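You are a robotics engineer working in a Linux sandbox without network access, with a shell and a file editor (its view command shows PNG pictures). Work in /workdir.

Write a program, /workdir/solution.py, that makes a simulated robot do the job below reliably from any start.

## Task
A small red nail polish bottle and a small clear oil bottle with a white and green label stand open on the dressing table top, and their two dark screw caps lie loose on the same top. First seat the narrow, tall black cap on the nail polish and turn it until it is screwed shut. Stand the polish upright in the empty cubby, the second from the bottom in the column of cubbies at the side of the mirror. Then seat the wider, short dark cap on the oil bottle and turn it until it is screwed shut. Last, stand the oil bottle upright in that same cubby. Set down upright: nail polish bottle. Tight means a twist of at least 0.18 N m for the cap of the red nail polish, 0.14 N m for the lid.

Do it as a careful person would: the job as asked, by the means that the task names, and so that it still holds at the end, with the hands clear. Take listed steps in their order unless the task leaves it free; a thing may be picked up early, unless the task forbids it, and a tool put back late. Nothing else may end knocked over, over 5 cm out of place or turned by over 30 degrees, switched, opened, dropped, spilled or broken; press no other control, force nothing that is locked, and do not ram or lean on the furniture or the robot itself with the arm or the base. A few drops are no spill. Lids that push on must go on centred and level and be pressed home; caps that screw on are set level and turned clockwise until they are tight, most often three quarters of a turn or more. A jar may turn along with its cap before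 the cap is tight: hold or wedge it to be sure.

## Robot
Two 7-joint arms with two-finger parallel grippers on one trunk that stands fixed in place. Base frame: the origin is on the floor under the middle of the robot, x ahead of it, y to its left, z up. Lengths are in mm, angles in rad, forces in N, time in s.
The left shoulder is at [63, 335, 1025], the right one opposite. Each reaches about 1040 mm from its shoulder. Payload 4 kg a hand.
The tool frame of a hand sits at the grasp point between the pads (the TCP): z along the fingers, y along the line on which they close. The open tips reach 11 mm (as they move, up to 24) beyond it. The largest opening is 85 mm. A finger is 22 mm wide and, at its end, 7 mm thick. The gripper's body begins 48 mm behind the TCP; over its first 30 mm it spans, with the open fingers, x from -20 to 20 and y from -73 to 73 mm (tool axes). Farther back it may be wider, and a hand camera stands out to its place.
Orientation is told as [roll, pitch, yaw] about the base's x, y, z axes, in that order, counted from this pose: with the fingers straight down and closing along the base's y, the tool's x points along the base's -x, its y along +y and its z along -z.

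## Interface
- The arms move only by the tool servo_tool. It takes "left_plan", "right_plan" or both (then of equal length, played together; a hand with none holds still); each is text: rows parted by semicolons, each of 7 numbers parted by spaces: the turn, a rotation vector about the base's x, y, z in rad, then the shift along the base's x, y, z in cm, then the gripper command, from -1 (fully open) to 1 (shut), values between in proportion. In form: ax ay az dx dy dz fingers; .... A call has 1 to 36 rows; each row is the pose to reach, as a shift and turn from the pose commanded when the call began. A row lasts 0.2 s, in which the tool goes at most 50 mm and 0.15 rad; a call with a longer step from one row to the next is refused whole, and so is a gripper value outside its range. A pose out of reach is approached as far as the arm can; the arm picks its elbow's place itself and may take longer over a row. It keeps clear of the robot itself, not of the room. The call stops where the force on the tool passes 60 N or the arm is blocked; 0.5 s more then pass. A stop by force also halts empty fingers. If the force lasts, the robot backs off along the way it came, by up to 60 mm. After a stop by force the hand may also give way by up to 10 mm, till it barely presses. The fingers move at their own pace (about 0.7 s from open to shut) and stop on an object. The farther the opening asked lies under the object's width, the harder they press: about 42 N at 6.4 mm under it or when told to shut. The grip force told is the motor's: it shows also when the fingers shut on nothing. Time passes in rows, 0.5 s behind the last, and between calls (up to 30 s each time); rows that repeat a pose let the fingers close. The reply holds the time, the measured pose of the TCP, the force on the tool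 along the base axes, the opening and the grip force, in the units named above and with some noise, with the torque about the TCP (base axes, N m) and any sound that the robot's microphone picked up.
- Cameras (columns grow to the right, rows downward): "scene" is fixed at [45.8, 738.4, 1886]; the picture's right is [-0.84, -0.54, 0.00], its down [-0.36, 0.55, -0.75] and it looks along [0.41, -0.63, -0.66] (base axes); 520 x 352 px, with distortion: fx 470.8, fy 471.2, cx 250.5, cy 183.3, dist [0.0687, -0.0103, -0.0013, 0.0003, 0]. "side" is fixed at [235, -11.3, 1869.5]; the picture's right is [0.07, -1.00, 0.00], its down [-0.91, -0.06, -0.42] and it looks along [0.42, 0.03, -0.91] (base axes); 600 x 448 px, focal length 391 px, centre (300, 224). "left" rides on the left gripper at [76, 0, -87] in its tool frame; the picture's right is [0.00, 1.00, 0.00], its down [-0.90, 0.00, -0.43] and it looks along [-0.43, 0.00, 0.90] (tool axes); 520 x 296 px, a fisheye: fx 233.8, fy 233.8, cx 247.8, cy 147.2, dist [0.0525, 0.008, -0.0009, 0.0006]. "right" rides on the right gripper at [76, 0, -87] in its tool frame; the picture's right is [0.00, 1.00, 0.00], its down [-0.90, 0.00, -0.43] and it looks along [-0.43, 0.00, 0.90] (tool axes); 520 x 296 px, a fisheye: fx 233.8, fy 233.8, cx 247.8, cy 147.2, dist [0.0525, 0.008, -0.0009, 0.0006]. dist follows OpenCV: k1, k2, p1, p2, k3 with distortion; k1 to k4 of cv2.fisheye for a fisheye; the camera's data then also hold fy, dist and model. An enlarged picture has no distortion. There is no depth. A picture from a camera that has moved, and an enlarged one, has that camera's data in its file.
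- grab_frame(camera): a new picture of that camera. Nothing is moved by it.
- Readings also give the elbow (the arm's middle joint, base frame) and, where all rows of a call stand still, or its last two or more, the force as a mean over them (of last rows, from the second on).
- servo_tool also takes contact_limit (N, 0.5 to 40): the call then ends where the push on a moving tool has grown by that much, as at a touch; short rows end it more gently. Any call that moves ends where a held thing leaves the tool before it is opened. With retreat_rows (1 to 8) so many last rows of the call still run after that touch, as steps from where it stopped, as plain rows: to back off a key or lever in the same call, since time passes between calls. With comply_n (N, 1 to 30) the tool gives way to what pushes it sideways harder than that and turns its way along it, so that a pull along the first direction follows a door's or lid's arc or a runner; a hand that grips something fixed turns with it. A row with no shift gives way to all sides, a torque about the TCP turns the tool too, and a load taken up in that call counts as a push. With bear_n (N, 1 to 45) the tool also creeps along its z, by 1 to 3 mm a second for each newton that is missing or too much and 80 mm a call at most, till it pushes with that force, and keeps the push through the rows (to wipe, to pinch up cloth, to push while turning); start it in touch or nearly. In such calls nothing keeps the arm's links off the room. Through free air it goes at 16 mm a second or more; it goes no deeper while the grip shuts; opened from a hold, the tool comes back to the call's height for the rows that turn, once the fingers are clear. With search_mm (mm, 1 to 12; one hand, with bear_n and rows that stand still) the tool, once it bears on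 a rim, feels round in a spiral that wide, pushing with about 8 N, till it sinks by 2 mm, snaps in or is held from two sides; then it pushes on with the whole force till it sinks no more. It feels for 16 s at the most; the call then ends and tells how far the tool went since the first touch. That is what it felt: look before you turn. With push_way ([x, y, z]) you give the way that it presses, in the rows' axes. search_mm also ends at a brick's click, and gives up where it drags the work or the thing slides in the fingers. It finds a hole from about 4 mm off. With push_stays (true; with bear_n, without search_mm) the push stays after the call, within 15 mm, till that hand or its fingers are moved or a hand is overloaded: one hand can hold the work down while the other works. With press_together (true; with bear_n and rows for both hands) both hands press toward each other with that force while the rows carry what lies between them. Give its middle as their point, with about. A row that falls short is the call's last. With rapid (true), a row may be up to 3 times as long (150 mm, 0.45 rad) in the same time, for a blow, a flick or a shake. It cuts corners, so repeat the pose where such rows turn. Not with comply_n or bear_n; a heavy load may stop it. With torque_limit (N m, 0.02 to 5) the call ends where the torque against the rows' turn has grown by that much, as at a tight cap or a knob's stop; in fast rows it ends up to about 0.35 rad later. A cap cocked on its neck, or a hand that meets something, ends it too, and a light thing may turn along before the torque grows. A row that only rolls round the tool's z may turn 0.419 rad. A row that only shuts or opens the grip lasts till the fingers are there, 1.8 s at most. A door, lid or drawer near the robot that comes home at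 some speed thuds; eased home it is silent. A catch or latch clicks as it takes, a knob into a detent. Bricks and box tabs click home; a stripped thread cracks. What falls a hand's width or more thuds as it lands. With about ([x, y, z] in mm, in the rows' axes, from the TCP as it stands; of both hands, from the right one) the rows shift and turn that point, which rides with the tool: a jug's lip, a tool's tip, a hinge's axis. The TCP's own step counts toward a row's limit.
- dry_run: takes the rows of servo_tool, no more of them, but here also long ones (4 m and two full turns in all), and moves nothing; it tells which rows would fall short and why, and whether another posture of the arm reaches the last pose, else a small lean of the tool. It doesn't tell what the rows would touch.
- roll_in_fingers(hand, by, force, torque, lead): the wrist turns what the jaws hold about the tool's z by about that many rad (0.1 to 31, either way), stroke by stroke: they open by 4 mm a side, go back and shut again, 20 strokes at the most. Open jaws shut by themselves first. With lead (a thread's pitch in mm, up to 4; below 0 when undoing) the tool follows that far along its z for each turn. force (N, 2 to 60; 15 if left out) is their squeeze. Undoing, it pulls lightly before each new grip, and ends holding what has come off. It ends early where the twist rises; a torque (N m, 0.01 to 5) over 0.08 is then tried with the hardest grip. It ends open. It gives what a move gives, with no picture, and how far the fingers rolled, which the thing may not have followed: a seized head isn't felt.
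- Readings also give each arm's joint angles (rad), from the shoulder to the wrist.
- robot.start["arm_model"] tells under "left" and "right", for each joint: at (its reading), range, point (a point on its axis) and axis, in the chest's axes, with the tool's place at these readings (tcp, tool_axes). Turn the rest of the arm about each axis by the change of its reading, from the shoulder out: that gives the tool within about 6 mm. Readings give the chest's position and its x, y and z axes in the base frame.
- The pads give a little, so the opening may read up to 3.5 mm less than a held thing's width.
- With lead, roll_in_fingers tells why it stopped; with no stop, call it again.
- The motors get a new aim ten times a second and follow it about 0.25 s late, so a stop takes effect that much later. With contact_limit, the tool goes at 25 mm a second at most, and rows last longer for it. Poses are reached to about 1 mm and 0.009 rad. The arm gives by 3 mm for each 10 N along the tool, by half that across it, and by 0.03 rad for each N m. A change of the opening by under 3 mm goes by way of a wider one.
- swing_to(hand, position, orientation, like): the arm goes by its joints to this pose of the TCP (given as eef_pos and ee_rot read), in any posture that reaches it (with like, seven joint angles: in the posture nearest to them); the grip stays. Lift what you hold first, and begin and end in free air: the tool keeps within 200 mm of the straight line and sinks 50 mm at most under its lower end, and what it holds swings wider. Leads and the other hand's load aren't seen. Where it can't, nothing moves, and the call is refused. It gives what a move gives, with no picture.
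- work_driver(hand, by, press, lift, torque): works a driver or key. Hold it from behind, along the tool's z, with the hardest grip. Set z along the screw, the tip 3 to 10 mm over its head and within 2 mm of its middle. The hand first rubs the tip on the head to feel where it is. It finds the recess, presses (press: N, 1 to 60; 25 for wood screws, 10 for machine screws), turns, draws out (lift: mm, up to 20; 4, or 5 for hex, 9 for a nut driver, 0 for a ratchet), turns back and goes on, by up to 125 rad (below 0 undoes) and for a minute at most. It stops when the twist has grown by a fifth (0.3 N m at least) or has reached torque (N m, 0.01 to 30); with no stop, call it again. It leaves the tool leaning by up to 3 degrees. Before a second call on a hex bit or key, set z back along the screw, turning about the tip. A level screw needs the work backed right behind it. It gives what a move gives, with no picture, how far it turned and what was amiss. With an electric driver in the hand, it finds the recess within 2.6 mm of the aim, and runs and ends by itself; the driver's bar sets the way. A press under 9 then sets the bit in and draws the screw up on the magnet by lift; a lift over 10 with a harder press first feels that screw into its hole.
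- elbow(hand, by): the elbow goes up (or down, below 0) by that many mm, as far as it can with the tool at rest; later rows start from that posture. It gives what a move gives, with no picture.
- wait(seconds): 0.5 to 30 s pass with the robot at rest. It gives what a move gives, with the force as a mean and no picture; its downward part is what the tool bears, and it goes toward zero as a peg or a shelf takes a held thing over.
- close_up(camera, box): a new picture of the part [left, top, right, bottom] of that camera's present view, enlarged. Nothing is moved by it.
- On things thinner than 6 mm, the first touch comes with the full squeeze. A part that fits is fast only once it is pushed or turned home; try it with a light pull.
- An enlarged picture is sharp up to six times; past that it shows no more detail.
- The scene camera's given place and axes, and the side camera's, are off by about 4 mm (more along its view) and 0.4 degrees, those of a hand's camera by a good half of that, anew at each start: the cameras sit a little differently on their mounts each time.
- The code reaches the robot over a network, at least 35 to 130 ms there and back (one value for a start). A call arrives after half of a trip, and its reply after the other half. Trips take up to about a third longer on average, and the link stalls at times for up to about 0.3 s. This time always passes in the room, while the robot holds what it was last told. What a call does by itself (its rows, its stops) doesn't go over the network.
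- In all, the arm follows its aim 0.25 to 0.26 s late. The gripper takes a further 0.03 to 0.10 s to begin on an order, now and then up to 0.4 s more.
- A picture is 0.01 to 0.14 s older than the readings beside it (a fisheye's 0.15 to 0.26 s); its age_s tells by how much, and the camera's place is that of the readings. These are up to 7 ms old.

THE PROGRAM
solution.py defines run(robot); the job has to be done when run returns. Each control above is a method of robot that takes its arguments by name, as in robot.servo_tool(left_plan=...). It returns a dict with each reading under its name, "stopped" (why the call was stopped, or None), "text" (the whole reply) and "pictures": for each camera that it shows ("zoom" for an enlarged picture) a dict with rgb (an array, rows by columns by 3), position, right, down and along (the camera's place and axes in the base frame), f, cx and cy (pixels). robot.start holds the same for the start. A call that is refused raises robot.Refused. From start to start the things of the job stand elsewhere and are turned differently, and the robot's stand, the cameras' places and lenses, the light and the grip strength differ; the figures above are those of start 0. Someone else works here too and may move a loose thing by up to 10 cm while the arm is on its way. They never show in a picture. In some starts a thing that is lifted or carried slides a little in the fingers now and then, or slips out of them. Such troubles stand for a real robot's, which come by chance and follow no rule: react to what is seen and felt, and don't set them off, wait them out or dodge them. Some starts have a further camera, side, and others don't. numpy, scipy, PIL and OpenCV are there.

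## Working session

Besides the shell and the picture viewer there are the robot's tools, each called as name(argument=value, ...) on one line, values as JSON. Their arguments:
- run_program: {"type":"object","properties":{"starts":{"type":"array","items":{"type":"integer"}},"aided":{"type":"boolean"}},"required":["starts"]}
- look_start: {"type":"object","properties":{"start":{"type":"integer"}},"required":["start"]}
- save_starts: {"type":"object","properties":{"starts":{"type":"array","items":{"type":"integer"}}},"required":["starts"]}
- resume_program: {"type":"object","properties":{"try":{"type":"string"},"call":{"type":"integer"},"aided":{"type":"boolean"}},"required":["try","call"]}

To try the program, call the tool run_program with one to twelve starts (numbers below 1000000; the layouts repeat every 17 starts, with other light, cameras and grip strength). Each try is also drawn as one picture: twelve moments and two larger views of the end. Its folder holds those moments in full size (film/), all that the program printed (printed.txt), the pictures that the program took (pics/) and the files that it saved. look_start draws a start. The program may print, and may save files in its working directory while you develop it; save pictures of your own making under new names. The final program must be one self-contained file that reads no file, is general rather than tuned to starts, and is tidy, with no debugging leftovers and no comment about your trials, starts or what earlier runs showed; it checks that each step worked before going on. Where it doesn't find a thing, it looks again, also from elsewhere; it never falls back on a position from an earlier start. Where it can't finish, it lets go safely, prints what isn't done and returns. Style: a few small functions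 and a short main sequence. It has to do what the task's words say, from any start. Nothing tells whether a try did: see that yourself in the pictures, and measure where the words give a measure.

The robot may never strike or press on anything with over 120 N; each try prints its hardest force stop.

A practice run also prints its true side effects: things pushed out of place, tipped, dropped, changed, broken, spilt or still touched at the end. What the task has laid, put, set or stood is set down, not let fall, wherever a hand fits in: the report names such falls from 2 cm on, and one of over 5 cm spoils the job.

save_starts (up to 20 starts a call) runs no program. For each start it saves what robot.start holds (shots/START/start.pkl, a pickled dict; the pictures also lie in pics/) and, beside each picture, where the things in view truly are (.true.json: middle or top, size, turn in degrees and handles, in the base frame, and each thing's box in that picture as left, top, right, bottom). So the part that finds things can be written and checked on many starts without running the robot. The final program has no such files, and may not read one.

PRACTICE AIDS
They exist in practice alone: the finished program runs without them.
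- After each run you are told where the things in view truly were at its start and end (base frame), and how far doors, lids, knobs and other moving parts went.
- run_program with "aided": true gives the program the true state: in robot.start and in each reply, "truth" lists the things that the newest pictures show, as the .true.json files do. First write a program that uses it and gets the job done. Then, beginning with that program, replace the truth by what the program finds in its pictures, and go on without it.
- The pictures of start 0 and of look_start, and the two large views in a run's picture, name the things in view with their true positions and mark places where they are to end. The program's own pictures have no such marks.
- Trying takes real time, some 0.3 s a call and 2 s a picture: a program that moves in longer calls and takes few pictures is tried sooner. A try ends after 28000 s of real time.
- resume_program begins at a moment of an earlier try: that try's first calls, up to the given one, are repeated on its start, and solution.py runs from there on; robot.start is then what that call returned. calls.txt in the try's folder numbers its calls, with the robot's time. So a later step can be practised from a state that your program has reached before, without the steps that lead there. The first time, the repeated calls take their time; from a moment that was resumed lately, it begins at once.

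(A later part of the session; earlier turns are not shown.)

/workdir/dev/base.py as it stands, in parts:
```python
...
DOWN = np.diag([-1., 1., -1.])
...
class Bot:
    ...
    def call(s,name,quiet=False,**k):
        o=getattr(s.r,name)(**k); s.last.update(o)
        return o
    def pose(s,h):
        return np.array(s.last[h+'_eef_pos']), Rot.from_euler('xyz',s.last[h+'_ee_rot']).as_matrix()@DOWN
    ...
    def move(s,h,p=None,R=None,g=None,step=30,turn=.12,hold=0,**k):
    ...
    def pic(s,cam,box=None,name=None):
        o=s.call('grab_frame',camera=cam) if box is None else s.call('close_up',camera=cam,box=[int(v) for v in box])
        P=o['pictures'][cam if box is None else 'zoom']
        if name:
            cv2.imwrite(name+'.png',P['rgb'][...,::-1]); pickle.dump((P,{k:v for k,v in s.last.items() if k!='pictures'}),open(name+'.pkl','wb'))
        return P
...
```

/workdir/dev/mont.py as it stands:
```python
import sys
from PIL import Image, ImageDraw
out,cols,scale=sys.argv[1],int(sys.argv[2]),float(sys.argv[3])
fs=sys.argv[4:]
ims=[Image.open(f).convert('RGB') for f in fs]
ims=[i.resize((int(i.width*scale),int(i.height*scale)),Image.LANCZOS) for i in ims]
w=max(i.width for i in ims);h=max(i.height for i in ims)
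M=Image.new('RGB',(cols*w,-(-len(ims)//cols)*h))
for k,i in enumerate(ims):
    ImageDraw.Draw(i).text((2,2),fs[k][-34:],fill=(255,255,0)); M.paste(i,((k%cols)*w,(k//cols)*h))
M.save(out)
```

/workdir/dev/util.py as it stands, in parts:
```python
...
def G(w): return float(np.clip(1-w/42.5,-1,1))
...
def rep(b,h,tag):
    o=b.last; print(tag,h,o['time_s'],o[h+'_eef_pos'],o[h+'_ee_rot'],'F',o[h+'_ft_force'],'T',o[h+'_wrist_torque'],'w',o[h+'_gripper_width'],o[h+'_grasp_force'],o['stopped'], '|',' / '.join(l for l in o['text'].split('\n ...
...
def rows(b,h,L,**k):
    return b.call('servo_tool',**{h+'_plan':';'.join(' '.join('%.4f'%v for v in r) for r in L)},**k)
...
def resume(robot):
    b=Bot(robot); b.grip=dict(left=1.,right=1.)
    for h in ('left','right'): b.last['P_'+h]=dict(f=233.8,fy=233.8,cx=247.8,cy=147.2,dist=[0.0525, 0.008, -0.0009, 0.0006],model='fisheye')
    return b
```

resume_program(try="005_start11", call=19, aided=true)

```text
start 11: the program ran to its end; ended at 101 s after 19 calls; force stops 0; side effects: nail polish is still touched; picture: runs/006_start11/film.png
truly, at the start (base frame, mm): nail polish bottle middle [549.0, 163.0, 769.0], turned 152.0 degrees; second hutch cubby top [869.0, -131.0, 1078.0], turned -90.0 degrees; oil dropper bottle middle [551.0, -45.0, 790.0], turned 122.0 degrees
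truly, at the end (base frame, mm): nail polish bottle middle [547.0, 163.0, 770.0], turned 137.0 degrees; second hutch cubby top [869.0, -131.0, 1078.0], turned -90.0 degrees; oil dropper bottle middle [551.0, -45.0, 790.0], turned 122.0 degrees; cap of the red nail polish middle [547.0, 163.0, 795.0], turned -126.0 degrees; white lint roller middle [640.0, 285.0, 764.0], turned -92.0 degrees; white roller drum middle [714.0, 283.0, 770.0], turned to -1.6 degrees (shut 0.0, open 360.0); white roller's outer sheet middle [714.0, 283.0, 770.0], its own corners [[713.0, 332.0, 789.0], [711.0, 234.0, 789.0], [709.0, 234.0, 789.0], [712.0, 332.0, 789.0]], 36% lying open; wide dressing table drawer middle [663.0, 307.0, 651.0], slid to 0.0 (shut 0.0, open 265.0); lid middle [580.0, -130.0, 759.0], turned -90.0 degrees; hair pin case lid middle [836.0, 176.0, 764.0], turned to -0.0 degrees (shut 0.0, open 115.0); hair pin case middle [837.0, 176.0, 756.0], turned -90.0 degrees; upper dressing table drawer middle [664.0, -85.0, 644.0], slid to 0.0 (shut 0.0, open 265.0); miniature perfume bottle middle [812.0, 44.0, 916.0], turned -90.0 degrees; perfume cap middle [812.0, 44.0, 928.0], turned -90.0 degrees; lip pencil middle [796.0, 346.0, 753.0], turned -87.0 degrees; eye gel pot middle [829.0, 63.0, 916.0], turned -90.0 degrees
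truly, parts that move: white roller drum turns from 0 (shut) to 360 (open) degrees: -1.6 at the start, -1.6 to -1.6 on the way, -1.6 at the end; wide dressing table drawer slides from 0 (shut) to 265 (open) mm: 0 at the start, 0 to 0 on the way, 0 at the end; water spray pump slides from 0 (shut) to 5 (open) mm: -0 at the start, -0 to -0 on the way, -0 at the end; upper dressing table drawer slides from 0 (shut) to 265 (open) mm: 0 at the start, 0 to 0 on the way, 0 at the end; hair pin case lid turns from 0 (shut) to 115 (open) degrees: -0 at the start, -0 to -0 on the way, -0 at the end
: [2.618, -4.887]
     {'name': 'nail polish bottle', 'centre': [549.0, 164.0, 770.0], 'size': [27.0, 27.0, 39.0], 'yaw': 152.0, 'tilt': 0, 'foot_top_z': [750.0, 789.0]}
     {'name': 'cap of the red nail polish', 'centre': [548.0, 164.0, 798.0], 'size': [18.0, 17.0, 28.0], 'yaw': 149.0, 'tilt': 1, 'foot_top_z': [784.0, 812.0]}
back left 62.0 [549.3, 164.8, 814.6] [-0.004, -0.002, -2.615] F [0.3, -0.4, 0.3] T [0.03, 0.0, -0.03] w 28.5 0.1 None | left joints allow a turn about the tool's z of: [4.712, -1.396]
     {'name': 'nail polish bottle', 'centre': [549.0, 164.0, 770.0], 'size': [27.0, 27.0, 39.0], 'yaw': 152.0, 'tilt': 0, 'foot_top_z': [750.0, 789.0]}
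     {'name': 'cap of the red nail polish', 'centre': [549.0, 164.0, 798.0], 'size': [18.0, 17.0, 28.0], 'yaw': 149.0, 'tilt': 0, 'foot_top_z': [784.0, 812.0]}
roll left 89.2 [547.6, 163.1, 812.0] [0.003, -0.002, 2.234] F [0.2, -0.6, -0.1] T [0.01, 0.03, -0.04] w 26.0 0.1 the twist at the wrist rose to the torque asked for | fingers rolled: 4.381 / strokes: 4 / stopped: the twist at the wrist rose to the torque asked for
 right 89.2 [539.0, 158.0, 768.8] [0.0, 1.398, -2.622] F [0.3, -0.3, 2.0] T [-0.02, -0.04, -0.01] w 25.1 38.0 the twist at the wrist rose to the torque asked for | fingers rolled: 4.381 / strokes: 4 / stopped: the twist at the wrist rose to the torque asked for
     {'name': 'nail polish bottle', 'centre': [547.0, 163.0, 770.0], 'size': [27.0, 27.0, 39.0], 'yaw': 139.0, 'tilt': 0, 'foot_top_z': [750.0, 789.0]}
     {'name': 'cap of the red nail polish', 'centre': [547.0, 163.0, 795.0], 'size': [18.0, 17.0, 28.0], 'yaw': -116.0, 'tilt': 0, 'foot_top_z': [781.0, 809.0]}
roll left 100.7 [547.5, 162.7, 812.5] [0.004, -0.005, 2.14] F [0.2, -0.4, 0.2] T [0.02, 0.02, 0.03] w 26.0 0.1 the twist at the wrist rose to the torque asked for | fingers rolled: 0.035 / strokes: 2 / stopped: the twist at the wrist rose to the torque asked for
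 right 100.7 [538.8, 158.2, 768.9] [0.0, 1.4, -2.622] F [0.3, -0.4, 1.1] T [0.01, -0.05, 0.0] w 25.1 37.6 the twist at the wrist rose to the torque asked for | fingers rolled: 0.035 / strokes: 2 / stopped: the twist at the wrist rose to the torque asked for
     {'name': 'nail polish bottle', 'centre': [547.0, 163.0, 770.0], 'size': [27.0, 27.0, 39.0], 'yaw': 137.0, 'tilt': 1, 'foot_top_z': [750.0, 789.0]}
     {'name': 'cap of the red nail polish', 'centre': [547.0, 163.0, 795.0], 'size': [18.0, 17.0, 28.0], 'yaw': -126.0, 'tilt': 1, 'foot_top_z': [781.0, 809.0]}
```

```bash
cd /workdir/runs/006_start11; cut -c1-260 printed.txt | head -22;  python3 ../../dev/mont.py /tmp/a.png 4 0.7 h_touch.png h_turn.png h_open.png h_roll1.png
```

```text
   settle [-0.4  0.5 -0.7]
   settle [-0.4  0.6  0.5]
   settle [ 0.2 -0.5  0.4]
   settle [0.2 1.2 0.3]
   settle [-1.  -0.9  0.4]
touch left 50.2 [548.4, 165.2, 819.4] [0.0, -0.003, -2.625] F [0.0, 0.1, 1.1] T [0.02, 0.02, -0.02] w 17.6 38.0 stopped in row 7 (left hand): the force on the tool changed by as much as was asked; the commanded pose now lies on the row's line, as far along as 
 right 50.2 [538.8, 158.1, 768.4] [-0.001, 1.398, -2.623] F [0.4, 0.1, -0.4] T [0.02, -0.01, 0.0] w 26.1 37.8 stopped in row 7 (left hand): the force on the tool changed by as much as was asked; the commanded pose now lies on the row's line, as far along as th
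     {'name': 'nail polish bottle', 'centre': [549.0, 164.0, 770.0], 'size': [27.0, 27.0, 39.0], 'yaw': 152.0, 'tilt': 0, 'foot_top_z': [750.0, 789.0]}
     {'name': 'cap of the red nail polish', 'centre': [549.0, 165.0, 803.0], 'size': [18.0, 17.0, 28.0], 'yaw': -91.0, 'tilt': 1, 'foot_top_z': [789.0, 817.0]}
bear left 51.9 [549.1, 164.5, 819.3] [0.002, -0.003, -2.625] F [-1.7, 0.8, 6.5] T [-0.02, 0.05, -0.02] w 17.6 38.0 None | left joints allow a turn about the tool's z of: [4.712, -2.793]
turn left 54.1 [549.6, 163.7, 818.9] [0.0, 0.005, 2.96] F [0.9, -1.0, 6.7] T [-0.01, 0.03, 0.02] w 17.6 37.2 None | left joints allow a turn about the tool's z of: [4.014, -3.491]
 right 54.1 [538.8, 158.2, 768.4] [0.009, 1.398, -2.613] F [0.5, 0.0, 0.5] T [-0.04, -0.05, -0.05] w 26.1 37.5 None | left joints allow a turn about the tool's z of: [4.014, -3.491]
turn left 56.1 [549.2, 163.7, 818.9] [-0.003, 0.007, 2.262] F [-1.8, -0.1, 6.6] T [0.02, 0.02, 0.0] w 17.6 38.0 None | left joints allow a turn about the tool's z of: [3.316, -4.189]
 right 56.1 [538.8, 158.3, 768.4] [0.002, 1.396, -2.62] F [0.7, 1.1, 0.2] T [-0.03, -0.01, -0.02] w 26.1 37.9 None | left joints allow a turn about the tool's z of: [3.316, -4.189]
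turn left 58.1 [548.3, 164.2, 814.5] [0.0, 0.005, 1.561] F [0.2, -0.3, 1.4] T [-0.03, 0.01, 0.0] w 17.6 38.0 None | left joints allow a turn about the tool's z of: [2.618, -4.887]
 right 58.1 [538.7, 158.1, 768.5] [0.003, 1.4, -2.618] F [-0.1, 0.6, -0.2] T [0.03, -0.05, 0.03] w 26.1 38.1 None | left joints allow a turn about the tool's z of: [2.618, -4.887]
     {'name': 'nail polish bottle', 'centre': [549.0, 164.0, 770.0], 'size': [27.0, 27.0, 39.0], 'yaw': 152.0, 'tilt': 0, 'foot_top_z': [750.0, 789.0]}
     {'name': 'cap of the red nail polish', 'centre': [548.0, 164.0, 798.0], 'size': [18.0, 17.0, 28.0], 'yaw': 149.0, 'tilt': 1, 'foot_top_z': [784.0, 812.0]}
back left 62.0 [549.3, 164.8, 814.6] [-0.004, -0.002, -2.615] F [0.3, -0.4, 0.3] T [0.03, 0.0, -0.03] w 28.5 0.1 None | left joints allow a turn about the tool's z of: [4.712, -1.396]
     {'name': 'nail polish bottle', 'centre': [549.0, 164.0, 770.0], 'size': [27.0, 27.0, 39.0], 'yaw': 152.0, 'tilt': 0, 'foot_top_z': [750.0, 789.0]}
     {'name': 'cap of the red nail polish', 'centre': [549.0, 164.0, 798.0], 'size': [18.0, 17.0, 28.0], 'yaw': 149.0, 'tilt': 0, 'foot_top_z': [784.0, 812.0]}
roll left 89.2 [547.6, 163.1, 812.0] [0.003, -0.002, 2.234] F [0.2, -0.6, -0.1] T [0.01, 0.03, -0.04] w 26.0 0.1 the twist at the wrist rose to the torque asked for | fingers rolled: 4.381 / strokes: 4 / stopped: the twist at the wrist rose to the torque asked
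```

View /tmp/a.png

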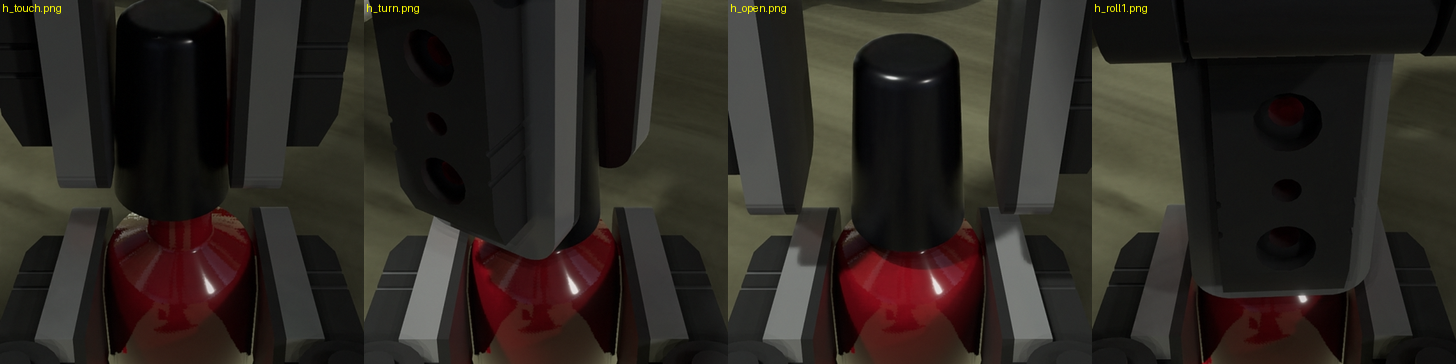

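```bash
cd /workdir; cat > dev/e6.py <<'EOF'
def brief(b,tag):
    o=b.last; print(tag,o['time_s'],o['left_eef_pos'],o['left_ee_rot'][2],'F',o['left_ft_force'],'T',o['left_wrist_torque'][2],o['right_wrist_torque'][2],'w',o['left_gripper_width'],o['right_gripper_width'],(o['stopped'] or '')[:150])
def tr(b):
    b.pic('right'); print('     ',[(t['centre'],t['yaw'],t['tilt']) for t in b.last['truth'] if t['name'] in N])
def run(robot):
    b=resume(robot); B=np.array([549.,163.5,750]); RC=Rot.from_euler('z',210,degrees=True).as_matrix()@DOWN
    b.move('left',[B[0]+2,B[1]+1,822],RC); brief(b,'hover')
    rows(b,'left',[[0,0,0,0,0,0,1]]*3,bear_n=8,search_mm=4); rep(b,'left','search'); tr(b)
    for k in range(3):
        rows(b,'left',[[0,0,-.2*i,0,0,0,1] for i in range(1,8)],bear_n=5,torque_limit=.08); brief(b,'turn')
        if b.last['stopped']: break
    tr(b)
    for k in range(14):
        rows(b,'left',[[0,0,-.02*i,0,0,0,1] for i in range(1,4)]); brief(b,'step')
        b.call('wait',seconds=1); brief(b,'   wait')
        if k%4==3: tr(b)
    print(b.last['text'])
EOF
cat dev/base.py dev/util.py dev/e6.py > solution.py
```

```text
(no output)
```

resume_program(try="005_start11", call=19, aided=true)

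```text
start 11: the program ran to its end; ended at 110 s after 38 calls; force stops 0; side effects: nail polish is still touched; nail polish/cap is still touched; picture: runs/007_start11/film.png
truly, at the start (base frame, mm): nail polish bottle middle [549.0, 163.0, 769.0], turned 152.0 degrees; second hutch cubby top [869.0, -131.0, 1078.0], turned -90.0 degrees; oil dropper bottle middle [551.0, -45.0, 790.0], turned 122.0 degrees
truly, at the end (base frame, mm): nail polish bottle middle [543.0, 170.0, 770.0], turned 142.0 degrees; second hutch cubby top [869.0, -131.0, 1078.0], turned -90.0 degrees; oil dropper bottle middle [551.0, -45.0, 790.0], turned 122.0 degrees; cap of the red nail polish middle [542.0, 171.0, 796.0], turned 2.0 degrees; white lint roller middle [640.0, 285.0, 764.0], turned -92.0 degrees; white roller drum middle [714.0, 283.0, 770.0], turned to -1.6 degrees (shut 0.0, open 360.0); white roller's fitted roll middle [714.0, 283.0, 770.0], turned -92.0 degrees; white roller's outer sheet middle [714.0, 283.0, 770.0], its own corners [[713.0, 332.0, 789.0], [711.0, 234.0, 789.0], [709.0, 234.0, 789.0], [712.0, 332.0, 789.0]], 36% lying open; wide dressing table drawer middle [663.0, 307.0, 651.0], slid to 0.0 (shut 0.0, open 265.0); hair pin case lid middle [836.0, 176.0, 764.0], turned to -0.0 degrees (shut 0.0, open 115.0); lid middle [580.0, -130.0, 759.0], turned -90.0 degrees; hair pin case middle [837.0, 176.0, 756.0], turned -90.0 degrees; upper dressing table drawer middle [664.0, -85.0, 644.0], slid to 0.0 (shut 0.0, open 265.0); lip pencil middle [796.0, 346.0, 753.0], turned -87.0 degrees; miniature perfume bottle middle [812.0, 44.0, 916.0], turned -90.0 degrees; perfume cap middle [812.0, 44.0, 928.0], turned -90.0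 degrees
truly, parts that move: white roller drum turns from 0 (shut) to 360 (open) degrees: -1.6 at the start, -1.6 to -1.6 on the way, -1.6 at the end; wide dressing table drawer slides from 0 (shut) to 265 (open) mm: 0 at the start, 0 to 0 on the way, 0 at the end; hair pin case lid turns from 0 (shut) to 115 (open) degrees: -0 at the start, -0 to -0 on the way, -0 at the end; upper dressing table drawer slides from 0 (shut) to 265 (open) mm: 0 at the start, 0 to 0 on the way, 0 at the end
p 85.7 [543.9, 168.6, 811.7] -0.895 F [1.3, -4.5, 6.5] T 0.24 -0.15 w 17.6 26.1 
   wait 87.3 [544.0, 168.6, 811.7] -0.895 F [1.3, -3.9, 6.1] T 0.2 -0.12 w 17.6 26.1 
step 88.5 [544.1, 169.4, 811.6] -0.958 F [0.3, -4.7, 6.4] T 0.2 -0.15 w 17.6 26.1 
   wait 90.1 [544.3, 169.4, 811.6] -0.96 F [1.8, -4.6, 5.5] T 0.19 -0.12 w 17.6 26.1 
step 91.3 [543.7, 169.9, 811.9] -1.017 F [2.7, -5.5, 4.0] T 0.16 -0.13 w 17.2 26.1 
   wait 92.9 [543.8, 169.9, 811.9] -1.019 F [2.2, -5.3, 5.3] T 0.19 -0.07 w 17.2 26.1 
      [([544.0, 169.0, 770.0], 151.0, 1), ([544.0, 169.0, 795.0], 11.0, 1)]
step 94.2 [544.0, 169.7, 811.8] -1.072 F [0.6, -4.1, 3.4] T 0.22 -0.17 w 17.2 26.1 
   wait 95.8 [544.2, 169.6, 811.8] -1.075 F [1.1, -4.1, 4.7] T 0.19 -0.08 w 17.2 26.1 
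step 97.2 [543.1, 169.5, 811.4] -1.138 F [2.6, -4.2, 4.4] T 0.12 -0.03 w 17.2 25.9 
   wait 98.8 [543.2, 169.5, 811.4] -1.138 F [1.7, -3.5, 4.3] T 0.12 -0.05 w 17.2 25.9 
step 100.0 [542.8, 169.5, 811.4] -1.199 F [2.3, -3.4, 4.8] T 0.12 -0.04 w 17.2 25.6 
   wait 101.6 [542.9, 169.4, 811.4] -1.201 F [1.3, -4.8, 3.8] T 0.09 -0.06 w 17.2 25.6 
step 102.8 [542.8, 170.0, 811.4] -1.213 F [1.8, -7.0, 6.4] T 0.1 -0.02 w 17.2 25.6 
   wait 104.4 [542.7, 170.0, 811.6] -1.213 F [1.2, -6.0, 6.6] T 0.03 -0.04 w 17.2 25.6 
      [([543.0, 168.0, 770.0], 142.0, 1), ([543.0, 169.0, 796.0], 2.0, 1)]
step 105.7 [542.4, 170.5, 811.6] -1.215 F [3.5, -8.5, 7.9] T 0.08 -0.03 w 17.2 25.6 
   wait 107.3 [542.4, 170.7, 811.7] -1.215 F [3.1, -9.2, 7.0] T 0.06 0.01 w 17.2 25.6 
step 108.5 [541.8, 171.7, 811.6] -1.216 F [1.9, -10.5, 10.6] T 0.08 0.03 w 17.2 25.1 
   wait 110.1 [541.8, 171.9, 811.6] -1.216 F [1.3, -10.0, 10.6] T 0.07 0.02 w 17.2 25.1 
time_s: 110.1
left_eef_pos: [541.8, 171.9, 811.6]
left_ee_rot: [0.007, -0.012, -1.216]
left_ft_force: [1.3, -10.0, 10.6]
left_mean force: [1.93, -9.87, 9.63]
left_wrist_torque: [-0.31, -0.11, 0.07]
left_gripper_width: 17.2
left_grasp_force: 38.2
left_joint angles: [-0.272, 1.635, -1.934, 1.595, 1.639, 1.922, 3.06]
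left_elbow: [461.2, 456.7, 1001.6]
right_eef_pos: [534.4, 165.1, 769.4]
right_ee_rot: [-0.009, 1.396, -2.618]
right_ft_force: [-1.8, 8.8, 0.3]
right_mean force: [-2.13, 8.11, -0.06]
right_wrist_torque: [-0.1, 0.02, 0.02]
right_gripper_width: 25.1
right_grasp_force: 37.6
right_joint angles: [1.049, 1.3, 0.051, 1.857, -0.494, -1.388, -0.054]
right_elbow: [268.6, 18.5, 1136.9]
chest position: [-0.2, -0.3, 1024.8]
chest axes: [[1.0, 0.0, 0.0001], [0.0, 1.0, 0.0001], [-0.0001, -0.0001, 1.0]]
```

```bash
cd /workdir; cut -c1-700 $(ls -d runs/* | tail -1)/printed.txt | head -42
```

```text
hover 44.8 [550.6, 164.7, 821.9] -2.625 F [-0.3, -0.3, -0.1] T 0.0 -0.05 w 17.6 26.1 
search left 62.0 [543.4, 166.7, 814.7] [0.018, 0.004, -2.625] F [0.0, -6.2, 8.9] T [-0.21, 0.03, -0.03] w 17.6 37.8 None | left joints allow a turn about the tool's z of: [4.712, -2.793] / the left tool went since the first touch: [-7.3, 1.8, -4.4]
      [([545.0, 167.0, 770.0], 152.0, 2), ([544.0, 167.0, 798.0], -90.0, 2)]
turn 64.9 [544.0, 168.7, 813.6] 2.26 F [3.2, -4.3, 4.5] T -0.02 0.09 w 17.6 26.1 
turn 67.6 [544.9, 168.5, 812.8] 0.861 F [4.3, -2.5, 5.3] T 0.05 0.03 w 17.6 26.1 
turn 70.3 [544.3, 168.4, 811.9] -0.541 F [3.5, -6.5, 3.7] T -0.01 0.05 w 17.6 26.1 
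      [([544.0, 168.0, 770.0], 152.0, 1), ([544.0, 169.0, 796.0], 29.0, 1)]
step 71.6 [544.2, 168.4, 811.9] -0.6 F [3.4, -4.2, 2.8] T 0.04 0.02 w 17.6 26.1 
   wait 73.2 [544.2, 168.4, 811.9] -0.601 F [3.3, -4.7, 4.3] T 0.03 0.02 w 17.6 26.1 
step 74.4 [544.2, 168.2, 811.8] -0.655 F [2.6, -3.8, 5.9] T 0.08 0.0 w 17.6 26.1 
   wait 76.0 [544.3, 168.1, 811.8] -0.655 F [3.4, -4.3, 6.0] T 0.06 -0.04 w 17.6 26.1 
step 77.2 [544.3, 168.2, 811.8] -0.714 F [3.5, -4.8, 6.3] T 0.11 -0.06 w 17.6 26.1 
   wait 78.8 [544.3, 168.2, 811.8] -0.714 F [2.8, -3.9, 5.8] T 0.08 -0.05 w 17.6 26.1 
step 80.0 [544.1, 168.2, 811.8] -0.773 F [4.2, -4.2, 5.6] T 0.15 -0.1 w 17.6 26.1 
   wait 81.6 [544.0, 168.1, 811.8] -0.773 F [3.9, -4.0, 6.1] T 0.14 -0.1 w 17.6 26.1 
      [([544.0, 168.0, 770.0], 151.0, 1), ([544.0, 169.0, 796.0], 16.0, 1)]
step 82.9 [544.0, 168.4, 811.8] -0.831 F [3.5, -6.4, 3.4] T 0.19 -0.16 w 17.6 26.1 
   wait 84.5 [543.9, 168.6, 811.8] -0.831 F [3.8, -5.8, 3.7] T 0.21 -0.13 w 17.6 26.1 
step 85.7 [543.9, 168.6, 811.7] -0.895 F [1.3, -4.5, 6.5] T 0.24 -0.15 w 17.6 26.1 
   wait 87.3 [544.0, 168.6, 811.7] -0.895 F [1.3, -3.9, 6.1] T 0.2 -0.12 w 17.6 26.1 
step 88.5 [544.1, 169.4, 811.6] -0.958 F [0.3, -4.7, 6.4] T 0.2 -0.15 w 17.6 26.1 
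   wait 90.1 [544.3, 169.4, 811.6] -0.96 F [1.8, -4.6, 5.5] T 0.19 -0.12 w 17.6 26.1 
step 91.3 [543.7, 169.9, 811.9] -1.017 F [2.7, -5.5, 4.0] T 0.16 -0.13 w 17.2 26.1 
   wait 92.9 [543.8, 169.9, 811.9] -1.019 F [2.2, -5.3, 5.3] T 0.19 -0.07 w 17.2 26.1 
      [([544.0, 169.0, 770.0], 151.0, 1), ([544.0, 169.0, 795.0], 11.0, 1)]
step 94.2 [544.0, 169.7, 811.8] -1.072 F [0.6, -4.1, 3.4] T 0.22 -0.17 w 17.2 26.1 
   wait 95.8 [544.2, 169.6, 811.8] -1.075 F [1.1, -4.1, 4.7] T 0.19 -0.08 w 17.2 26.1 
step 97.2 [543.1, 169.5, 811.4] -1.138 F [2.6, -4.2, 4.4] T 0.12 -0.03 w 17.2 25.9 
   wait 98.8 [543.2, 169.5, 811.4] -1.138 F [1.7, -3.5, 4.3] T 0.12 -0.05 w 17.2 25.9 
step 100.0 [542.8, 169.5, 811.4] -1.199 F [2.3, -3.4, 4.8] T 0.12 -0.04 w 17.2 25.6 
   wait 101.6 [542.9, 169.4, 811.4] -1.201 F [1.3, -4.8, 3.8] T 0.09 -0.06 w 17.2 25.6 
step 102.8 [542.8, 170.0, 811.4] -1.213 F [1.8, -7.0, 6.4] T 0.1 -0.02 w 17.2 25.6 
   wait 104.4 [542.7, 170.0, 811.6] -1.213 F [1.2, -6.0, 6.6] T 0.03 -0.04 w 17.2 25.6 
      [([543.0, 168.0, 770.0], 142.0, 1), ([543.0, 169.0, 796.0], 2.0, 1)]
step 105.7 [542.4, 170.5, 811.6] -1.215 F [3.5, -8.5, 7.9] T 0.08 -0.03 w 17.2 25.6 
   wait 107.3 [542.4, 170.7, 811.7] -1.215 F [3.1, -9.2, 7.0] T 0.06 0.01 w 17.2 25.6 
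step 108.5 [541.8, 171.7, 811.6] -1.216 F [1.9, -10.5, 10.6] T 0.08 0.03 w 17.2 25.1 
   wait 110.1 [541.8, 171.9, 811.6] -1.216 F [1.3, -10.0, 10.6] T 0.07 0.02 w 17.2 25.1 
time_s: 110.1
left_eef_pos: [541.8, 171.9, 811.6]
left_ee_rot: [0.007, -0.012, -1.216]
left_ft_force: [1.3, -10.0, 10.6]
```

```bash
cd /workdir; python3 - <<'EOF'
s=open('dev/e6.py').read()
open('dev/util.py','a').write(s[:s.index('def run(')])
EOF
cat > dev/e7.py <<'EOF'
def run(robot):
    b=resume(robot); RC=Rot.from_euler('z',210,degrees=True).as_matrix()@DOWN
    rng=np.random.default_rng(0)
    for k in range(36):
        p,R=b.pose('right'); B=p+12*R[:,2]
        o=rng.normal(size=2)*.9
        b.move('left',[*(B[:2]+o),822],RC); p0=b.pose('left')[0]
        rows(b,'left',[[0,0,0,0,0,-.07*i,1] for i in range(1,9)],contact_limit=2)
        p1=b.pose('left')[0]; p,R=b.pose('right'); B2=p+12*R[:,2]
        print(k,'hover',(p0-B)[:2].round(1),'end',(p1-B2)[:2].round(1),p1[2],'H',B2.round(1),b.last['left_ft_force'],bool(b.last['stopped']),b.last['time_s'])
        rows(b,'left',[[0,0,0,0,0,(822-p1[2])/10,1]],contact_limit=8)
        if b.last['stopped']: print('stuck',b.last['stopped']); break
    tr(b)
EOF
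cat dev/base.py dev/util.py dev/e7.py > solution.py
```

```text
(no output)
```

resume_program(try="005_start11", call=19)

```text
start 11: the program crashed; ended at 176 s after 109 calls; force stops 0; side effects: nail polish is still touched; nail polish/cap is still touched; picture: runs/008_start11/film.png
truly, at the start (base frame, mm): nail polish bottle middle [549.0, 163.0, 769.0], turned 152.0 degrees; second hutch cubby top [869.0, -131.0, 1078.0], turned -90.0 degrees; oil dropper bottle middle [551.0, -45.0, 790.0], turned 122.0 degrees
truly, at the end (base frame, mm): nail polish bottle middle [549.0, 164.0, 770.0], turned 151.0 degrees; second hutch cubby top [869.0, -131.0, 1078.0], turned -90.0 degrees; oil dropper bottle middle [551.0, -45.0, 790.0], turned 122.0 degrees; cap of the red nail polish middle [550.0, 166.0, 805.0], turned -90.0 degrees; white lint roller middle [640.0, 285.0, 764.0], turned -92.0 degrees; white roller drum middle [714.0, 283.0, 770.0], turned to -1.6 degrees (shut 0.0, open 360.0); white roller's fitted roll middle [714.0, 283.0, 770.0], turned -92.0 degrees; white roller's outer sheet middle [714.0, 283.0, 770.0], its own corners [[713.0, 332.0, 789.0], [711.0, 234.0, 789.0], [709.0, 234.0, 789.0], [712.0, 332.0, 789.0]], 36% lying open; wide dressing table drawer middle [663.0, 307.0, 651.0], slid to 0.0 (shut 0.0, open 265.0); lid middle [580.0, -130.0, 759.0], turned -90.0 degrees; hair pin case lid middle [836.0, 176.0, 764.0], turned to -0.0 degrees (shut 0.0, open 115.0); hair pin case middle [837.0, 176.0, 756.0], turned -90.0 degrees; upper dressing table drawer middle [664.0, -85.0, 644.0], slid to 0.0 (shut 0.0, open 265.0); miniature perfume bottle middle [812.0, 44.0, 916.0], turned -90.0 degrees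; perfume cap middle [812.0, 44.0, 928.0], turned -90.0 degrees; eye gel pot middle [829.0, 63.0, 916.0], turned -90.0 degrees
truly, parts that move: white roller drum turns from 0 (shut) to 360 (open) degrees: -1.6 at the start, -1.6 to -1.6 on the way, -1.6 at the end; wide dressing table drawer slides from 0 (shut) to 265 (open) mm: 0 at the start, 0 to 0 on the way, 0 at the end; hair pin case lid turns from 0 (shut) to 115 (open) degrees: -0 at the start, -0 to -0 on the way, -0 at the end; upper dressing table drawer slides from 0 (shut) to 265 (open) mm: 0 at the start, 0 to 0 on the way, 0 at the end
 97.9
15 hover [-1.3 -0.8] end [-2.3 -0.6] 819.3 H [549.1 164.1 766.4] [-0.2, -0.6, -0.2] True 101.5
16 hover [-1.   0.5] end [0.4 0.2] 819.3 H [549.1 164.  766.4] [0.5, 0.3, 0.8] True 105.0
17 hover [-0.3  1.2] end [0.7 0.2] 819.4 H [549.  164.  766.4] [0.0, 0.7, 1.0] True 108.9
18 hover [-1.1 -0.3] end [-0.7 -0.6] 814.9 H [549.  164.4 766.8] [1.2, -0.4, -0.8] False 112.9
19 hover [0.8 0.9] end [ 1.4 -0.3] 819.3 H [549.1 164.  766.4] [0.5, 0.1, 0.9] True 116.6
20 hover [-1.3  2.3] end [-2.3  1.8] 819.2 H [549.1 164.  766.4] [0.2, -1.6, -0.3] True 120.3
21 hover [2.1 1.5] end [1.6 1. ] 819.3 H [549.1 164.  766.4] [0.2, 0.2, 0.6] True 123.6
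22 hover [ 1.1 -0.4] end [1.6 1.5] 819.2 H [549.  164.  766.4] [0.0, 0.4, -0.1] True 127.5
23 hover [1.  2.1] end [-0.1  0.7] 819.2 H [549.1 164.  766.4] [0.6, 0.2, 1.3] True 130.8
24 hover [1.4 1.3] end [2.8 0.4] 819.2 H [549.1 164.  766.4] [-0.6, 0.2, 0.1] True 134.6
25 hover [-0.1 -1.3] end [-0.5 -1.6] 819.5 H [549.1 164.  766.4] [0.4, 0.0, 1.1] True 138.0
26 hover [-1.1  1.2] end [-0.3 -0.2] 815.7 H [549.3 164.2 766.4] [-0.7, -0.7, 0.3] False 141.8
27 hover [-0.9 -0.7] end [-0.5 -1. ] 817.0 H [549.2 164.  766.4] [-0.5, -1.0, -0.9] False 145.7
28 hover [0.5 1.1] end [0.6 1. ] 819.2 H [549.  164.  766.4] [0.2, 0.4, 0.1] True 149.3
29 hover [-1.4 -0.1] end [-0.8 -0.2] 817.2 H [549.  164.1 766.5] [-0.7, -0.5, 0.1] False 153.1
30 hover [-0.1 -1. ] end [ 0.4 -1.8] 819.4 H [549.1 164.  766.4] [0.1, 0.5, 1.4] True 156.8
31 hover [ 1.8 -0.1] end [1.8 0.3] 819.5 H [549.1 164.  766.4] [-0.6, 0.1, 0.8] True 160.5
32 hover [0.2 0.1] end [0.7 0. ] 819.2 H [549.1 164.  766.4] [0.3, 0.4, 0.0] True 164.4
33 hover [1.6 1.5] end [3.  1.1] 819.4 H [549.1 164.  766.5] [0.5, 0.4, 0.1] True 167.7
34 hover [ 0.8 -2.2] end [ 0.9 -2.3] 819.5 H [549.  164.  766.5] [-0.1, 0.2, 0.8] True 171.4
35 hover [-0.4  1. ] end [0.2 1.4] 819.2 H [549.1 164.  766.5] [0.2, -0.6, 0.5] True 175.2
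Traceback (most recent call last):
  File "solution.py", line 122, in run
    tr(b)
    ~~^^^
  File "solution.py", line 109, in tr
    b.pic('right'); print('     ',[(t['centre'],t['yaw'],t['tilt']) for t in b.last['truth'] if t['name'] in N])
                                                                             ~~~~~~^^^^^^^^^
KeyError: 'truth'
```

```bash
cd /workdir; cut -c1-200 $(ls -d runs/* | tail -1)/printed.txt | head -12
```

```text
0 hover [-0.4  1. ] end [-1.3  1.6] 819.4 H [549.1 164.  766.3] [0.3, 0.2, 0.7] True 47.0
1 hover [0.5 0.4] end [ 0.8 -0.7] 819.4 H [549.  164.  766.3] [0.3, -0.2, -0.1] True 50.4
2 hover [-1.  0.] end [-0.3 -0.2] 819.1 H [549.1 164.  766.4] [0.1, -0.5, -0.4] True 53.9
3 hover [1.6 0.5] end [0.7 0.1] 819.3 H [549.1 164.  766.4] [-0.7, -0.3, 0.0] True 57.1
4 hover [-1.  -0.3] end [-0.8 -0.7] 816.2 H [549.1 164.  766.4] [-0.2, 0.1, 0.0] False 60.9
5 hover [-1.2  0.2] end [-0.1  0.4] 819.4 H [548.9 164.  766.4] [0.2, -0.6, 0.6] True 64.4
6 hover [-2.3 -0.3] end [-1.3 -1.3] 819.3 H [549.  164.  766.4] [0.4, 0.3, 1.0] True 68.3
7 hover [-0.5 -0.6] end [-0.8 -0.5] 814.5 H [549.2 163.6 766.5] [0.1, 1.7, -0.2] False 72.1
8 hover [-1.7  0. ] end [-2.2  0.8] 819.4 H [549.  164.  766.4] [-0.7, -0.3, 0.3] True 75.6
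9 hover [-0.1  0.9] end [1.6 1.4] 819.0 H [549.  164.  766.4] [-0.8, -0.3, 0.2] True 79.3
10 hover [-1.  2.] end [-1.1  3. ] 819.3 H [549.1 164.  766.4] [-0.9, 0.6, 0.6] True 82.8
11 hover [-0.4  0. ] end [0.5 1.1] 819.2 H [549.  164.1 766.4] [-0.3, 0.1, -0.8] True 86.2
```

```bash
cd /workdir; cat > dev/e8.py <<'EOF'
def run(robot):
    b=resume(robot); RC=Rot.from_euler('z',210,degrees=True).as_matrix()@DOWN
    rng=np.random.default_rng(1)
    def H():
        p,R=b.pose('right'); return p+12*R[:,2]
    def st(tag): print('  ',tag,(b.pose('left')[0]-H()-[-.7,-.6,0]).round(1),'H',H().round(1),'F',b.last['left_ft_force'],b.last['right_ft_force'],(b.last['stopped'] or '')[:40],b.last['time_s'])
    def up():
        rows(b,'left',[[0,0,0,0,0,(822-b.pose('left')[0][2])/10*t,1] for t in (.5,1)])
    def touch():
        a=rng.uniform(0,7); b.move('left',[*(H()[:2]+[-.7,-.6]+1.5*np.array([np.cos(a),np.sin(a)])),822],RC)
        rows(b,'left',[[0,0,0,0,0,-.07*i,1] for i in range(1,9)],contact_limit=2); st('touch')
    s=np.arange(0,20,.35); th=np.sqrt(2*s/.16); SP=np.c_[.16*th*np.cos(th),.16*th*np.sin(th)]
    for k in range(4):
        print('own spiral'); touch()
        rows(b,'left',[[0,0,0,0,0,0,1]]*3,bear_n=3); st('bear')
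        for j in range(0,48,8):
            if b.pose('left')[0][2]<817.8: break
            rows(b,'left',[[0,0,0,*((SP[i]-SP[j])/10),0,1] for i in range(j+1,j+9)],bear_n=3); st('slide')
        up()
    for k in range(3):
        print('built in'); touch()
        rows(b,'left',[[0,0,0,0,0,0,1]]*3,bear_n=3,search_mm=2.5); st('search')
        if k<2: up()
    print('stiffness')
    for k in range(4):
        rows(b,'left',[[0,0,0,-.05,.087,0,1]]*3); st('push')
    for k in range(3):
        b.call('wait',seconds=5); st('wait')
    for k in range(3):
        rows(b,'left',[[0,0,0,0,0,0,1]]*8); st('still')
EOF
cat dev/base.py dev/util.py dev/e8.py > solution.py
```

```text
(no output)
```

resume_program(try="005_start11", call=19)

```text
start 11: the program ran to its end; ended at 203 s after 61 calls; force stops 0; side effects: nail polish is still touched; nail polish/cap is still touched; picture: runs/009_start11/film.png
truly, at the start (base frame, mm): nail polish bottle middle [549.0, 163.0, 769.0], turned 152.0 degrees; second hutch cubby top [869.0, -131.0, 1078.0], turned -90.0 degrees; oil dropper bottle middle [551.0, -45.0, 790.0], turned 122.0 degrees
truly, at the end (base frame, mm): nail polish bottle middle [549.0, 167.0, 770.0], turned 151.0 degrees; second hutch cubby top [869.0, -131.0, 1078.0], turned -90.0 degrees; oil dropper bottle middle [551.0, -45.0, 790.0], turned 122.0 degrees; cap of the red nail polish middle [549.0, 167.0, 799.0], turned -90.0 degrees; white lint roller middle [640.0, 285.0, 764.0], turned -92.0 degrees; white roller drum middle [714.0, 283.0, 770.0], turned to -1.6 degrees (shut 0.0, open 360.0); white roller's fitted roll middle [714.0, 283.0, 770.0], turned -92.0 degrees; white roller's outer sheet middle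 [714.0, 283.0, 770.0], its own corners [[713.0, 332.0, 789.0], [711.0, 234.0, 789.0], [709.0, 234.0, 789.0], [712.0, 332.0, 789.0]], 36% lying open; wide dressing table drawer middle [663.0, 307.0, 651.0], slid to 0.0 (shut 0.0, open 265.0); hair pin case lid middle [836.0, 176.0, 764.0], turned to -0.0 degrees (shut 0.0, open 115.0); lid middle [580.0, -130.0, 759.0], turned -90.0 degrees; hair pin case middle [837.0, 176.0, 756.0], turned -90.0 degrees; upper dressing table drawer middle [664.0, -85.0, 644.0], slid to 0.0 (shut 0.0, open 265.0); miniature perfume bottle middle [812.0, 44.0, 916.0], turned -90.0 degrees; lip pencil middle [796.0, 346.0, 753.0], turned -87.0 degrees; perfume cap middle [812.0, 44.0, 928.0], turned -90.0 degrees
truly, parts that move: white roller drum turns from 0 (shut) to 360 (open) degrees: -1.6 at the start, -1.6 to -1.6 on the way, -1.6 at the end; wide dressing table drawer slides from 0 (shut) to 265 (open) mm: 0 at the start, 0 to 0 on the way, 0 at the end; hair pin case lid turns from 0 (shut) to 115 (open) degrees: -0 at the start, -0 to -0 on the way, -0 at the end; upper dressing table drawer slides from 0 (shut) to 265 (open) mm: 0 at the start, 0 to 0 on the way, 0 at the end
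9 164.2 766.4] F [0.0, -0.5, 2.2] [0.0, 1.6, -0.3]  97.6
own spiral
   touch [ 2.8 -1.2 52.9] H [549.1 164.1 766.4] F [0.6, 0.0, 0.1] [-0.1, 0.3, 0.3] stopped in row 7 (left hand): the force  101.4
   bear [ 2.9 -1.1 52.8] H [549.1 164.  766.4] F [-0.9, 0.0, 4.1] [0.5, -0.7, -0.4]  102.6
   slide [ 3.  -1.1 52.8] H [549.2 164.  766.4] F [-0.7, -0.1, 2.6] [-0.5, 0.1, 0.2]  104.8
   slide [ 3.1  0.  52.7] H [548.9 164.1 766.4] F [0.4, -0.1, 3.4] [-0.3, 0.2, 1.3]  107.0
   slide [ 1.9 -0.2 52.7] H [549.  163.9 766.4] F [0.8, 0.1, 2.4] [-0.7, 0.2, -0.6]  109.2
   slide [ 3.7 -1.7 52.6] H [549.  163.9 766.4] F [-0.5, -0.2, 3.9] [0.1, -0.5, 0.1]  111.4
   slide [ 4.4  0.2 52.7] H [549.2 164.1 766.4] F [-0.4, -1.2, 2.8] [-0.1, 0.3, 0.6]  113.6
   slide [ 2.3  1.4 52.6] H [549.  164.2 766.4] F [0.7, 0.3, 2.4] [-0.9, -0.8, -1.1]  115.8
built in
   touch [-0.2  0.7 53.1] H [549.1 164.  766.4] F [0.0, 1.2, 0.4] [0.1, -0.1, 0.0] stopped in row 7 (left hand): the force  119.5
   search [-0.3 -0.1 48.1] H [549.3 163.8 766.5] F [-0.2, 1.3, 2.0] [1.2, -2.2, 0.3]  136.7
built in
   touch [-1.4  1.3 52.9] H [548.9 163.9 766.4] F [0.7, 0.3, 0.0] [-1.4, -0.9, -0.1] stopped in row 7 (left hand): the force  140.6
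   search [ 0.2  0.2 47.8] H [550.7 163.7 766.6] F [-3.4, -0.1, 4.1] [2.1, 1.1, -0.7]  157.8
built in
   touch [ 2.1 -0.3 52.9] H [549.2 164.  766.6] F [0.2, 1.0, 0.7] [-1.2, -0.8, -0.7] stopped in row 8 (left hand): the force  163.4
   search [ 0.4  0.6 47.8] H [549.8 165.2 766.8] F [1.7, 0.3, -0.1] [-0.6, 0.8, 1.4] stopped in row 3 (left hand): it sank an 174.9
stiffness
   push [ 0.3  0.7 47.9] H [549.5 165.7 766.8] F [0.5, -1.1, -0.1] [-1.6, 1.8, -1.3]  176.1
   push [ 0.5  0.9 48. ] H [549.3 165.9 766.8] F [1.5, -2.7, -1.0] [-1.5, 2.8, 0.6]  177.3
   push [ 0.3  0.9 48. ] H [548.9 166.4 766.9] F [2.4, -3.6, 0.5] [-1.8, 3.3, -0.5]  178.5
   push [ 0.1  1.  47.9] H [549.2 166.8 767.1] F [0.9, -3.5, -0.1] [-1.3, 4.8, 0.5]  179.7
   wait [ 0.1  1.  47.9] H [549.2 166.8 767.1] F [0.9, -3.0, 0.0] [-1.1, 3.5, 0.5]  185.3
   wait [ 0.3  1.2 47.9] H [549.2 166.8 767.1] F [0.9, -4.3, -0.2] [-1.3, 3.8, -0.7]  190.9
   wait [ 0.3  1.2 47.9] H [549.2 166.8 767.1] F [0.6, -3.4, 0.1] [-1.7, 3.4, 0.8]  196.5
   still [ 0.3  1.2 47.9] H [549.2 166.8 767.1] F [1.8, -3.1, 0.3] [-1.0, 2.7, 0.4]  198.7
   still [ 0.3  1.2 47.9] H [549.2 166.8 767.1] F [2.1, -3.2, -0.7] [-2.6, 3.5, -0.8]  200.9
   still [ 0.3  1.2 47.9] H [549.2 166.8 767.1] F [1.0, -3.5, 0.8] [-1.0, 2.5, -0.8]  203.1
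```

```bash
cd /workdir; cut -c1-200 $(ls -d runs/* | tail -1)/printed.txt | head -32
```

```text
own spiral
   touch [-2.6  0.9 53.1] H [549.1 164.  766.3] F [0.3, 0.2, 0.6] [-0.8, -0.6, -0.1] stopped in row 7 (left hand): the force  46.9
   bear [-2.4  0.7 53. ] H [549.  164.  766.3] F [0.1, 0.4, 2.7] [0.5, -0.9, 0.6]  48.1
   slide [-2.5  0.4 53. ] H [549.1 164.  766.3] F [-0.6, -0.3, 3.0] [0.6, -0.3, 0.2]  50.3
   slide [-2.8  1.9 52.9] H [549.  164.2 766.3] F [0.3, -1.0, 2.4] [0.3, 0.6, 0.0]  52.5
   slide [-3.6  1.1 53.1] H [548.9 163.9 766.3] F [0.5, 1.4, 3.0] [-0.1, -0.6, -0.8]  54.7
   slide [-2.6  0.1 52.9] H [549.1 163.9 766.3] F [-1.0, 0.2, 3.0] [0.7, -0.8, 0.3]  56.9
   slide [-1.1  1.7 52.7] H [549.  164.3 766.4] F [-0.1, -0.2, 0.9] [0.2, 0.1, -0.4]  59.1
   slide [-3.3  3.  53.1] H [549.  164.2 766.3] F [1.1, -1.0, 2.5] [0.6, 0.9, -0.6]  61.3
own spiral
   touch [ 2.5  0.7 52.9] H [549.1 164.  766.4] F [-0.7, 0.4, -0.4] [-0.2, 0.1, 0.0] stopped in row 7 (left hand): the force  65.2
   bear [ 2.8  0.5 52.9] H [549.2 164.  766.3] F [-0.2, 0.1, 3.9] [0.4, -0.5, 0.0]  66.4
   slide [ 2.9 -0.2 52.6] H [549.1 164.  766.3] F [-0.9, 0.8, 3.3] [-0.1, 0.1, 0.4]  68.6
   slide [ 2.3  0.7 52.6] H [548.9 164.3 766.3] F [0.7, -0.3, 4.5] [-0.9, 0.1, 0.1]  70.8
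   slide [ 1.1  0.5 52.9] H [549.  163.8 766.3] F [-0.3, 2.1, 4.7] [-1.0, -0.5, 0.5]  73.0
   slide [ 2.9 -0.6 52.6] H [549.2 163.8 766.4] F [-1.3, 1.1, 3.0] [0.1, -1.2, 0.9]  75.2
   slide [ 4.4  0.7 52.7] H [548.9 164.3 766.4] F [0.7, -1.9, 3.2] [0.3, 0.0, 0.2]  77.4
   slide [ 2.2  2.5 53.1] H [548.9 164.3 766.3] F [0.7, -0.3, 3.3] [-0.7, 1.8, 0.3]  79.6
own spiral
   touch [ 2.2 -0.9 52.9] H [549.1 164.  766.4] F [0.3, 0.6, 0.5] [0.7, -0.2, -0.1] stopped in row 6 (left hand): the force  83.2
   bear [ 1.4 -1.1 52.8] H [549.1 164.  766.4] F [-1.1, 0.1, 3.6] [0.1, 0.1, 0.0]  84.4
   slide [ 1.8 -2.5 52.7] H [549.2 163.9 766.4] F [-1.6, -0.1, 4.2] [1.2, -0.5, 1.0]  86.6
   slide [ 1.6 -1.7 52.6] H [549.1 164.3 766.4] F [0.7, -1.5, 2.9] [-1.3, -0.2, -0.2]  88.8
   slide [ 0.4 -2.  52.7] H [549.  164.  766.4] F [0.1, 1.7, 2.8] [0.2, 0.3, -0.1]  91.0
   slide [ 2.2 -3.  52.5] H [549.2 163.8 766.4] F [-2.1, -0.4, 2.6] [1.4, -0.3, 0.3]  93.2
   slide [ 2.9 -1.3 52.8] H [549.1 164.3 766.4] F [1.1, -0.9, 1.6] [1.0, 0.2, 0.1]  95.4
   slide [ 1.  -0.  52.6] H [548.9 164.2 766.4] F [0.0, -0.5, 2.2] [0.0, 1.6, -0.3]  97.6
own spiral
   touch [ 2.8 -1.2 52.9] H [549.1 164.1 766.4] F [0.6, 0.0, 0.1] [-0.1, 0.3, 0.3] stopped in row 7 (left hand): the force  101.4
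   bear [ 2.9 -1.1 52.8] H [549.1 164.  766.4] F [-0.9, 0.0, 4.1] [0.5, -0.7, -0.4]  102.6
   slide [ 3.  -1.1 52.8] H [549.2 164.  766.4] F [-0.7, -0.1, 2.6] [-0.5, 0.1, 0.2]  104.8
   slide [ 3.1  0.  52.7] H [548.9 164.1 766.4] F [0.4, -0.1, 3.4] [-0.3, 0.2, 1.3]  107.0
```

```bash
cd /workdir; tail -12 runs/009_start11/calls.txt | head -4; cat > dev/e9.py <<'EOF'
def run(robot):
    b=resume(robot); RC=Rot.from_euler('z',210,degrees=True).as_matrix()@DOWN
    def H():
        p,R=b.pose('right'); return p+12*R[:,2]
    def tq(n=5):
        T=[]
        for i in range(n):
            o=b.call('wait',seconds=.5); T.append([o['left_wrist_torque'][2],o['right_wrist_torque'][2]])
        return np.mean(T,0).round(3),np.std(T,0).round(3),o['left_mean force'],H().round(1),o['left_gripper_width']
    def regrip(back):
        rows(b,'left',[[0,0,0,0,0,0,G(27)]]*2+[[0,0,back*i/6,0,0,0,G(27)] for i in range(1,7)])
        b.move('left',[*H()[:2],b.pose('left')[0][2]])
        print('open',tq())
        rows(b,'left',[[0,0,0,0,0,0,1]]*3); print('shut',tq())
    d=np.array([549,164])-H()[:2]; rows(b,'left',[[0,0,0,*(d/10),0,1]]*2)
    rows(b,'left',[[0,0,-.2*i,0,0,0,1] for i in range(1,11)],bear_n=3); brief(b,'turn'); tr(b)
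    regrip(2.)
    rows(b,'left',[[0,0,-.2*i,0,0,0,1] for i in range(1,11)],bear_n=3); brief(b,'turn'); tr(b)
    regrip(2.)
    for k in range(12):
        rows(b,'left',[[0,0,-.04*i,0,0,0,1] for i in range(1,3)]); print(k,b.last['left_ee_rot'][2],tq())
        if k%2: tr(b)
    regrip(1.); tr(b)
    rows(b,'left',[[0,0,0,0,0,0,G(27)]]*2)
    for t in (.26,.35,.5):
        b.call('roll_in_fingers',hand='left',by=1.,force=60,torque=t,lead=3); rep(b,'left','roll'); tr(b)
EOF
cat dev/base.py dev/util.py dev/e9.py > solution.py
```

```text
69 163.4 s servo_tool
70 174.9 s servo_tool
71 176.1 s servo_tool
72 177.3 s servo_tool
```

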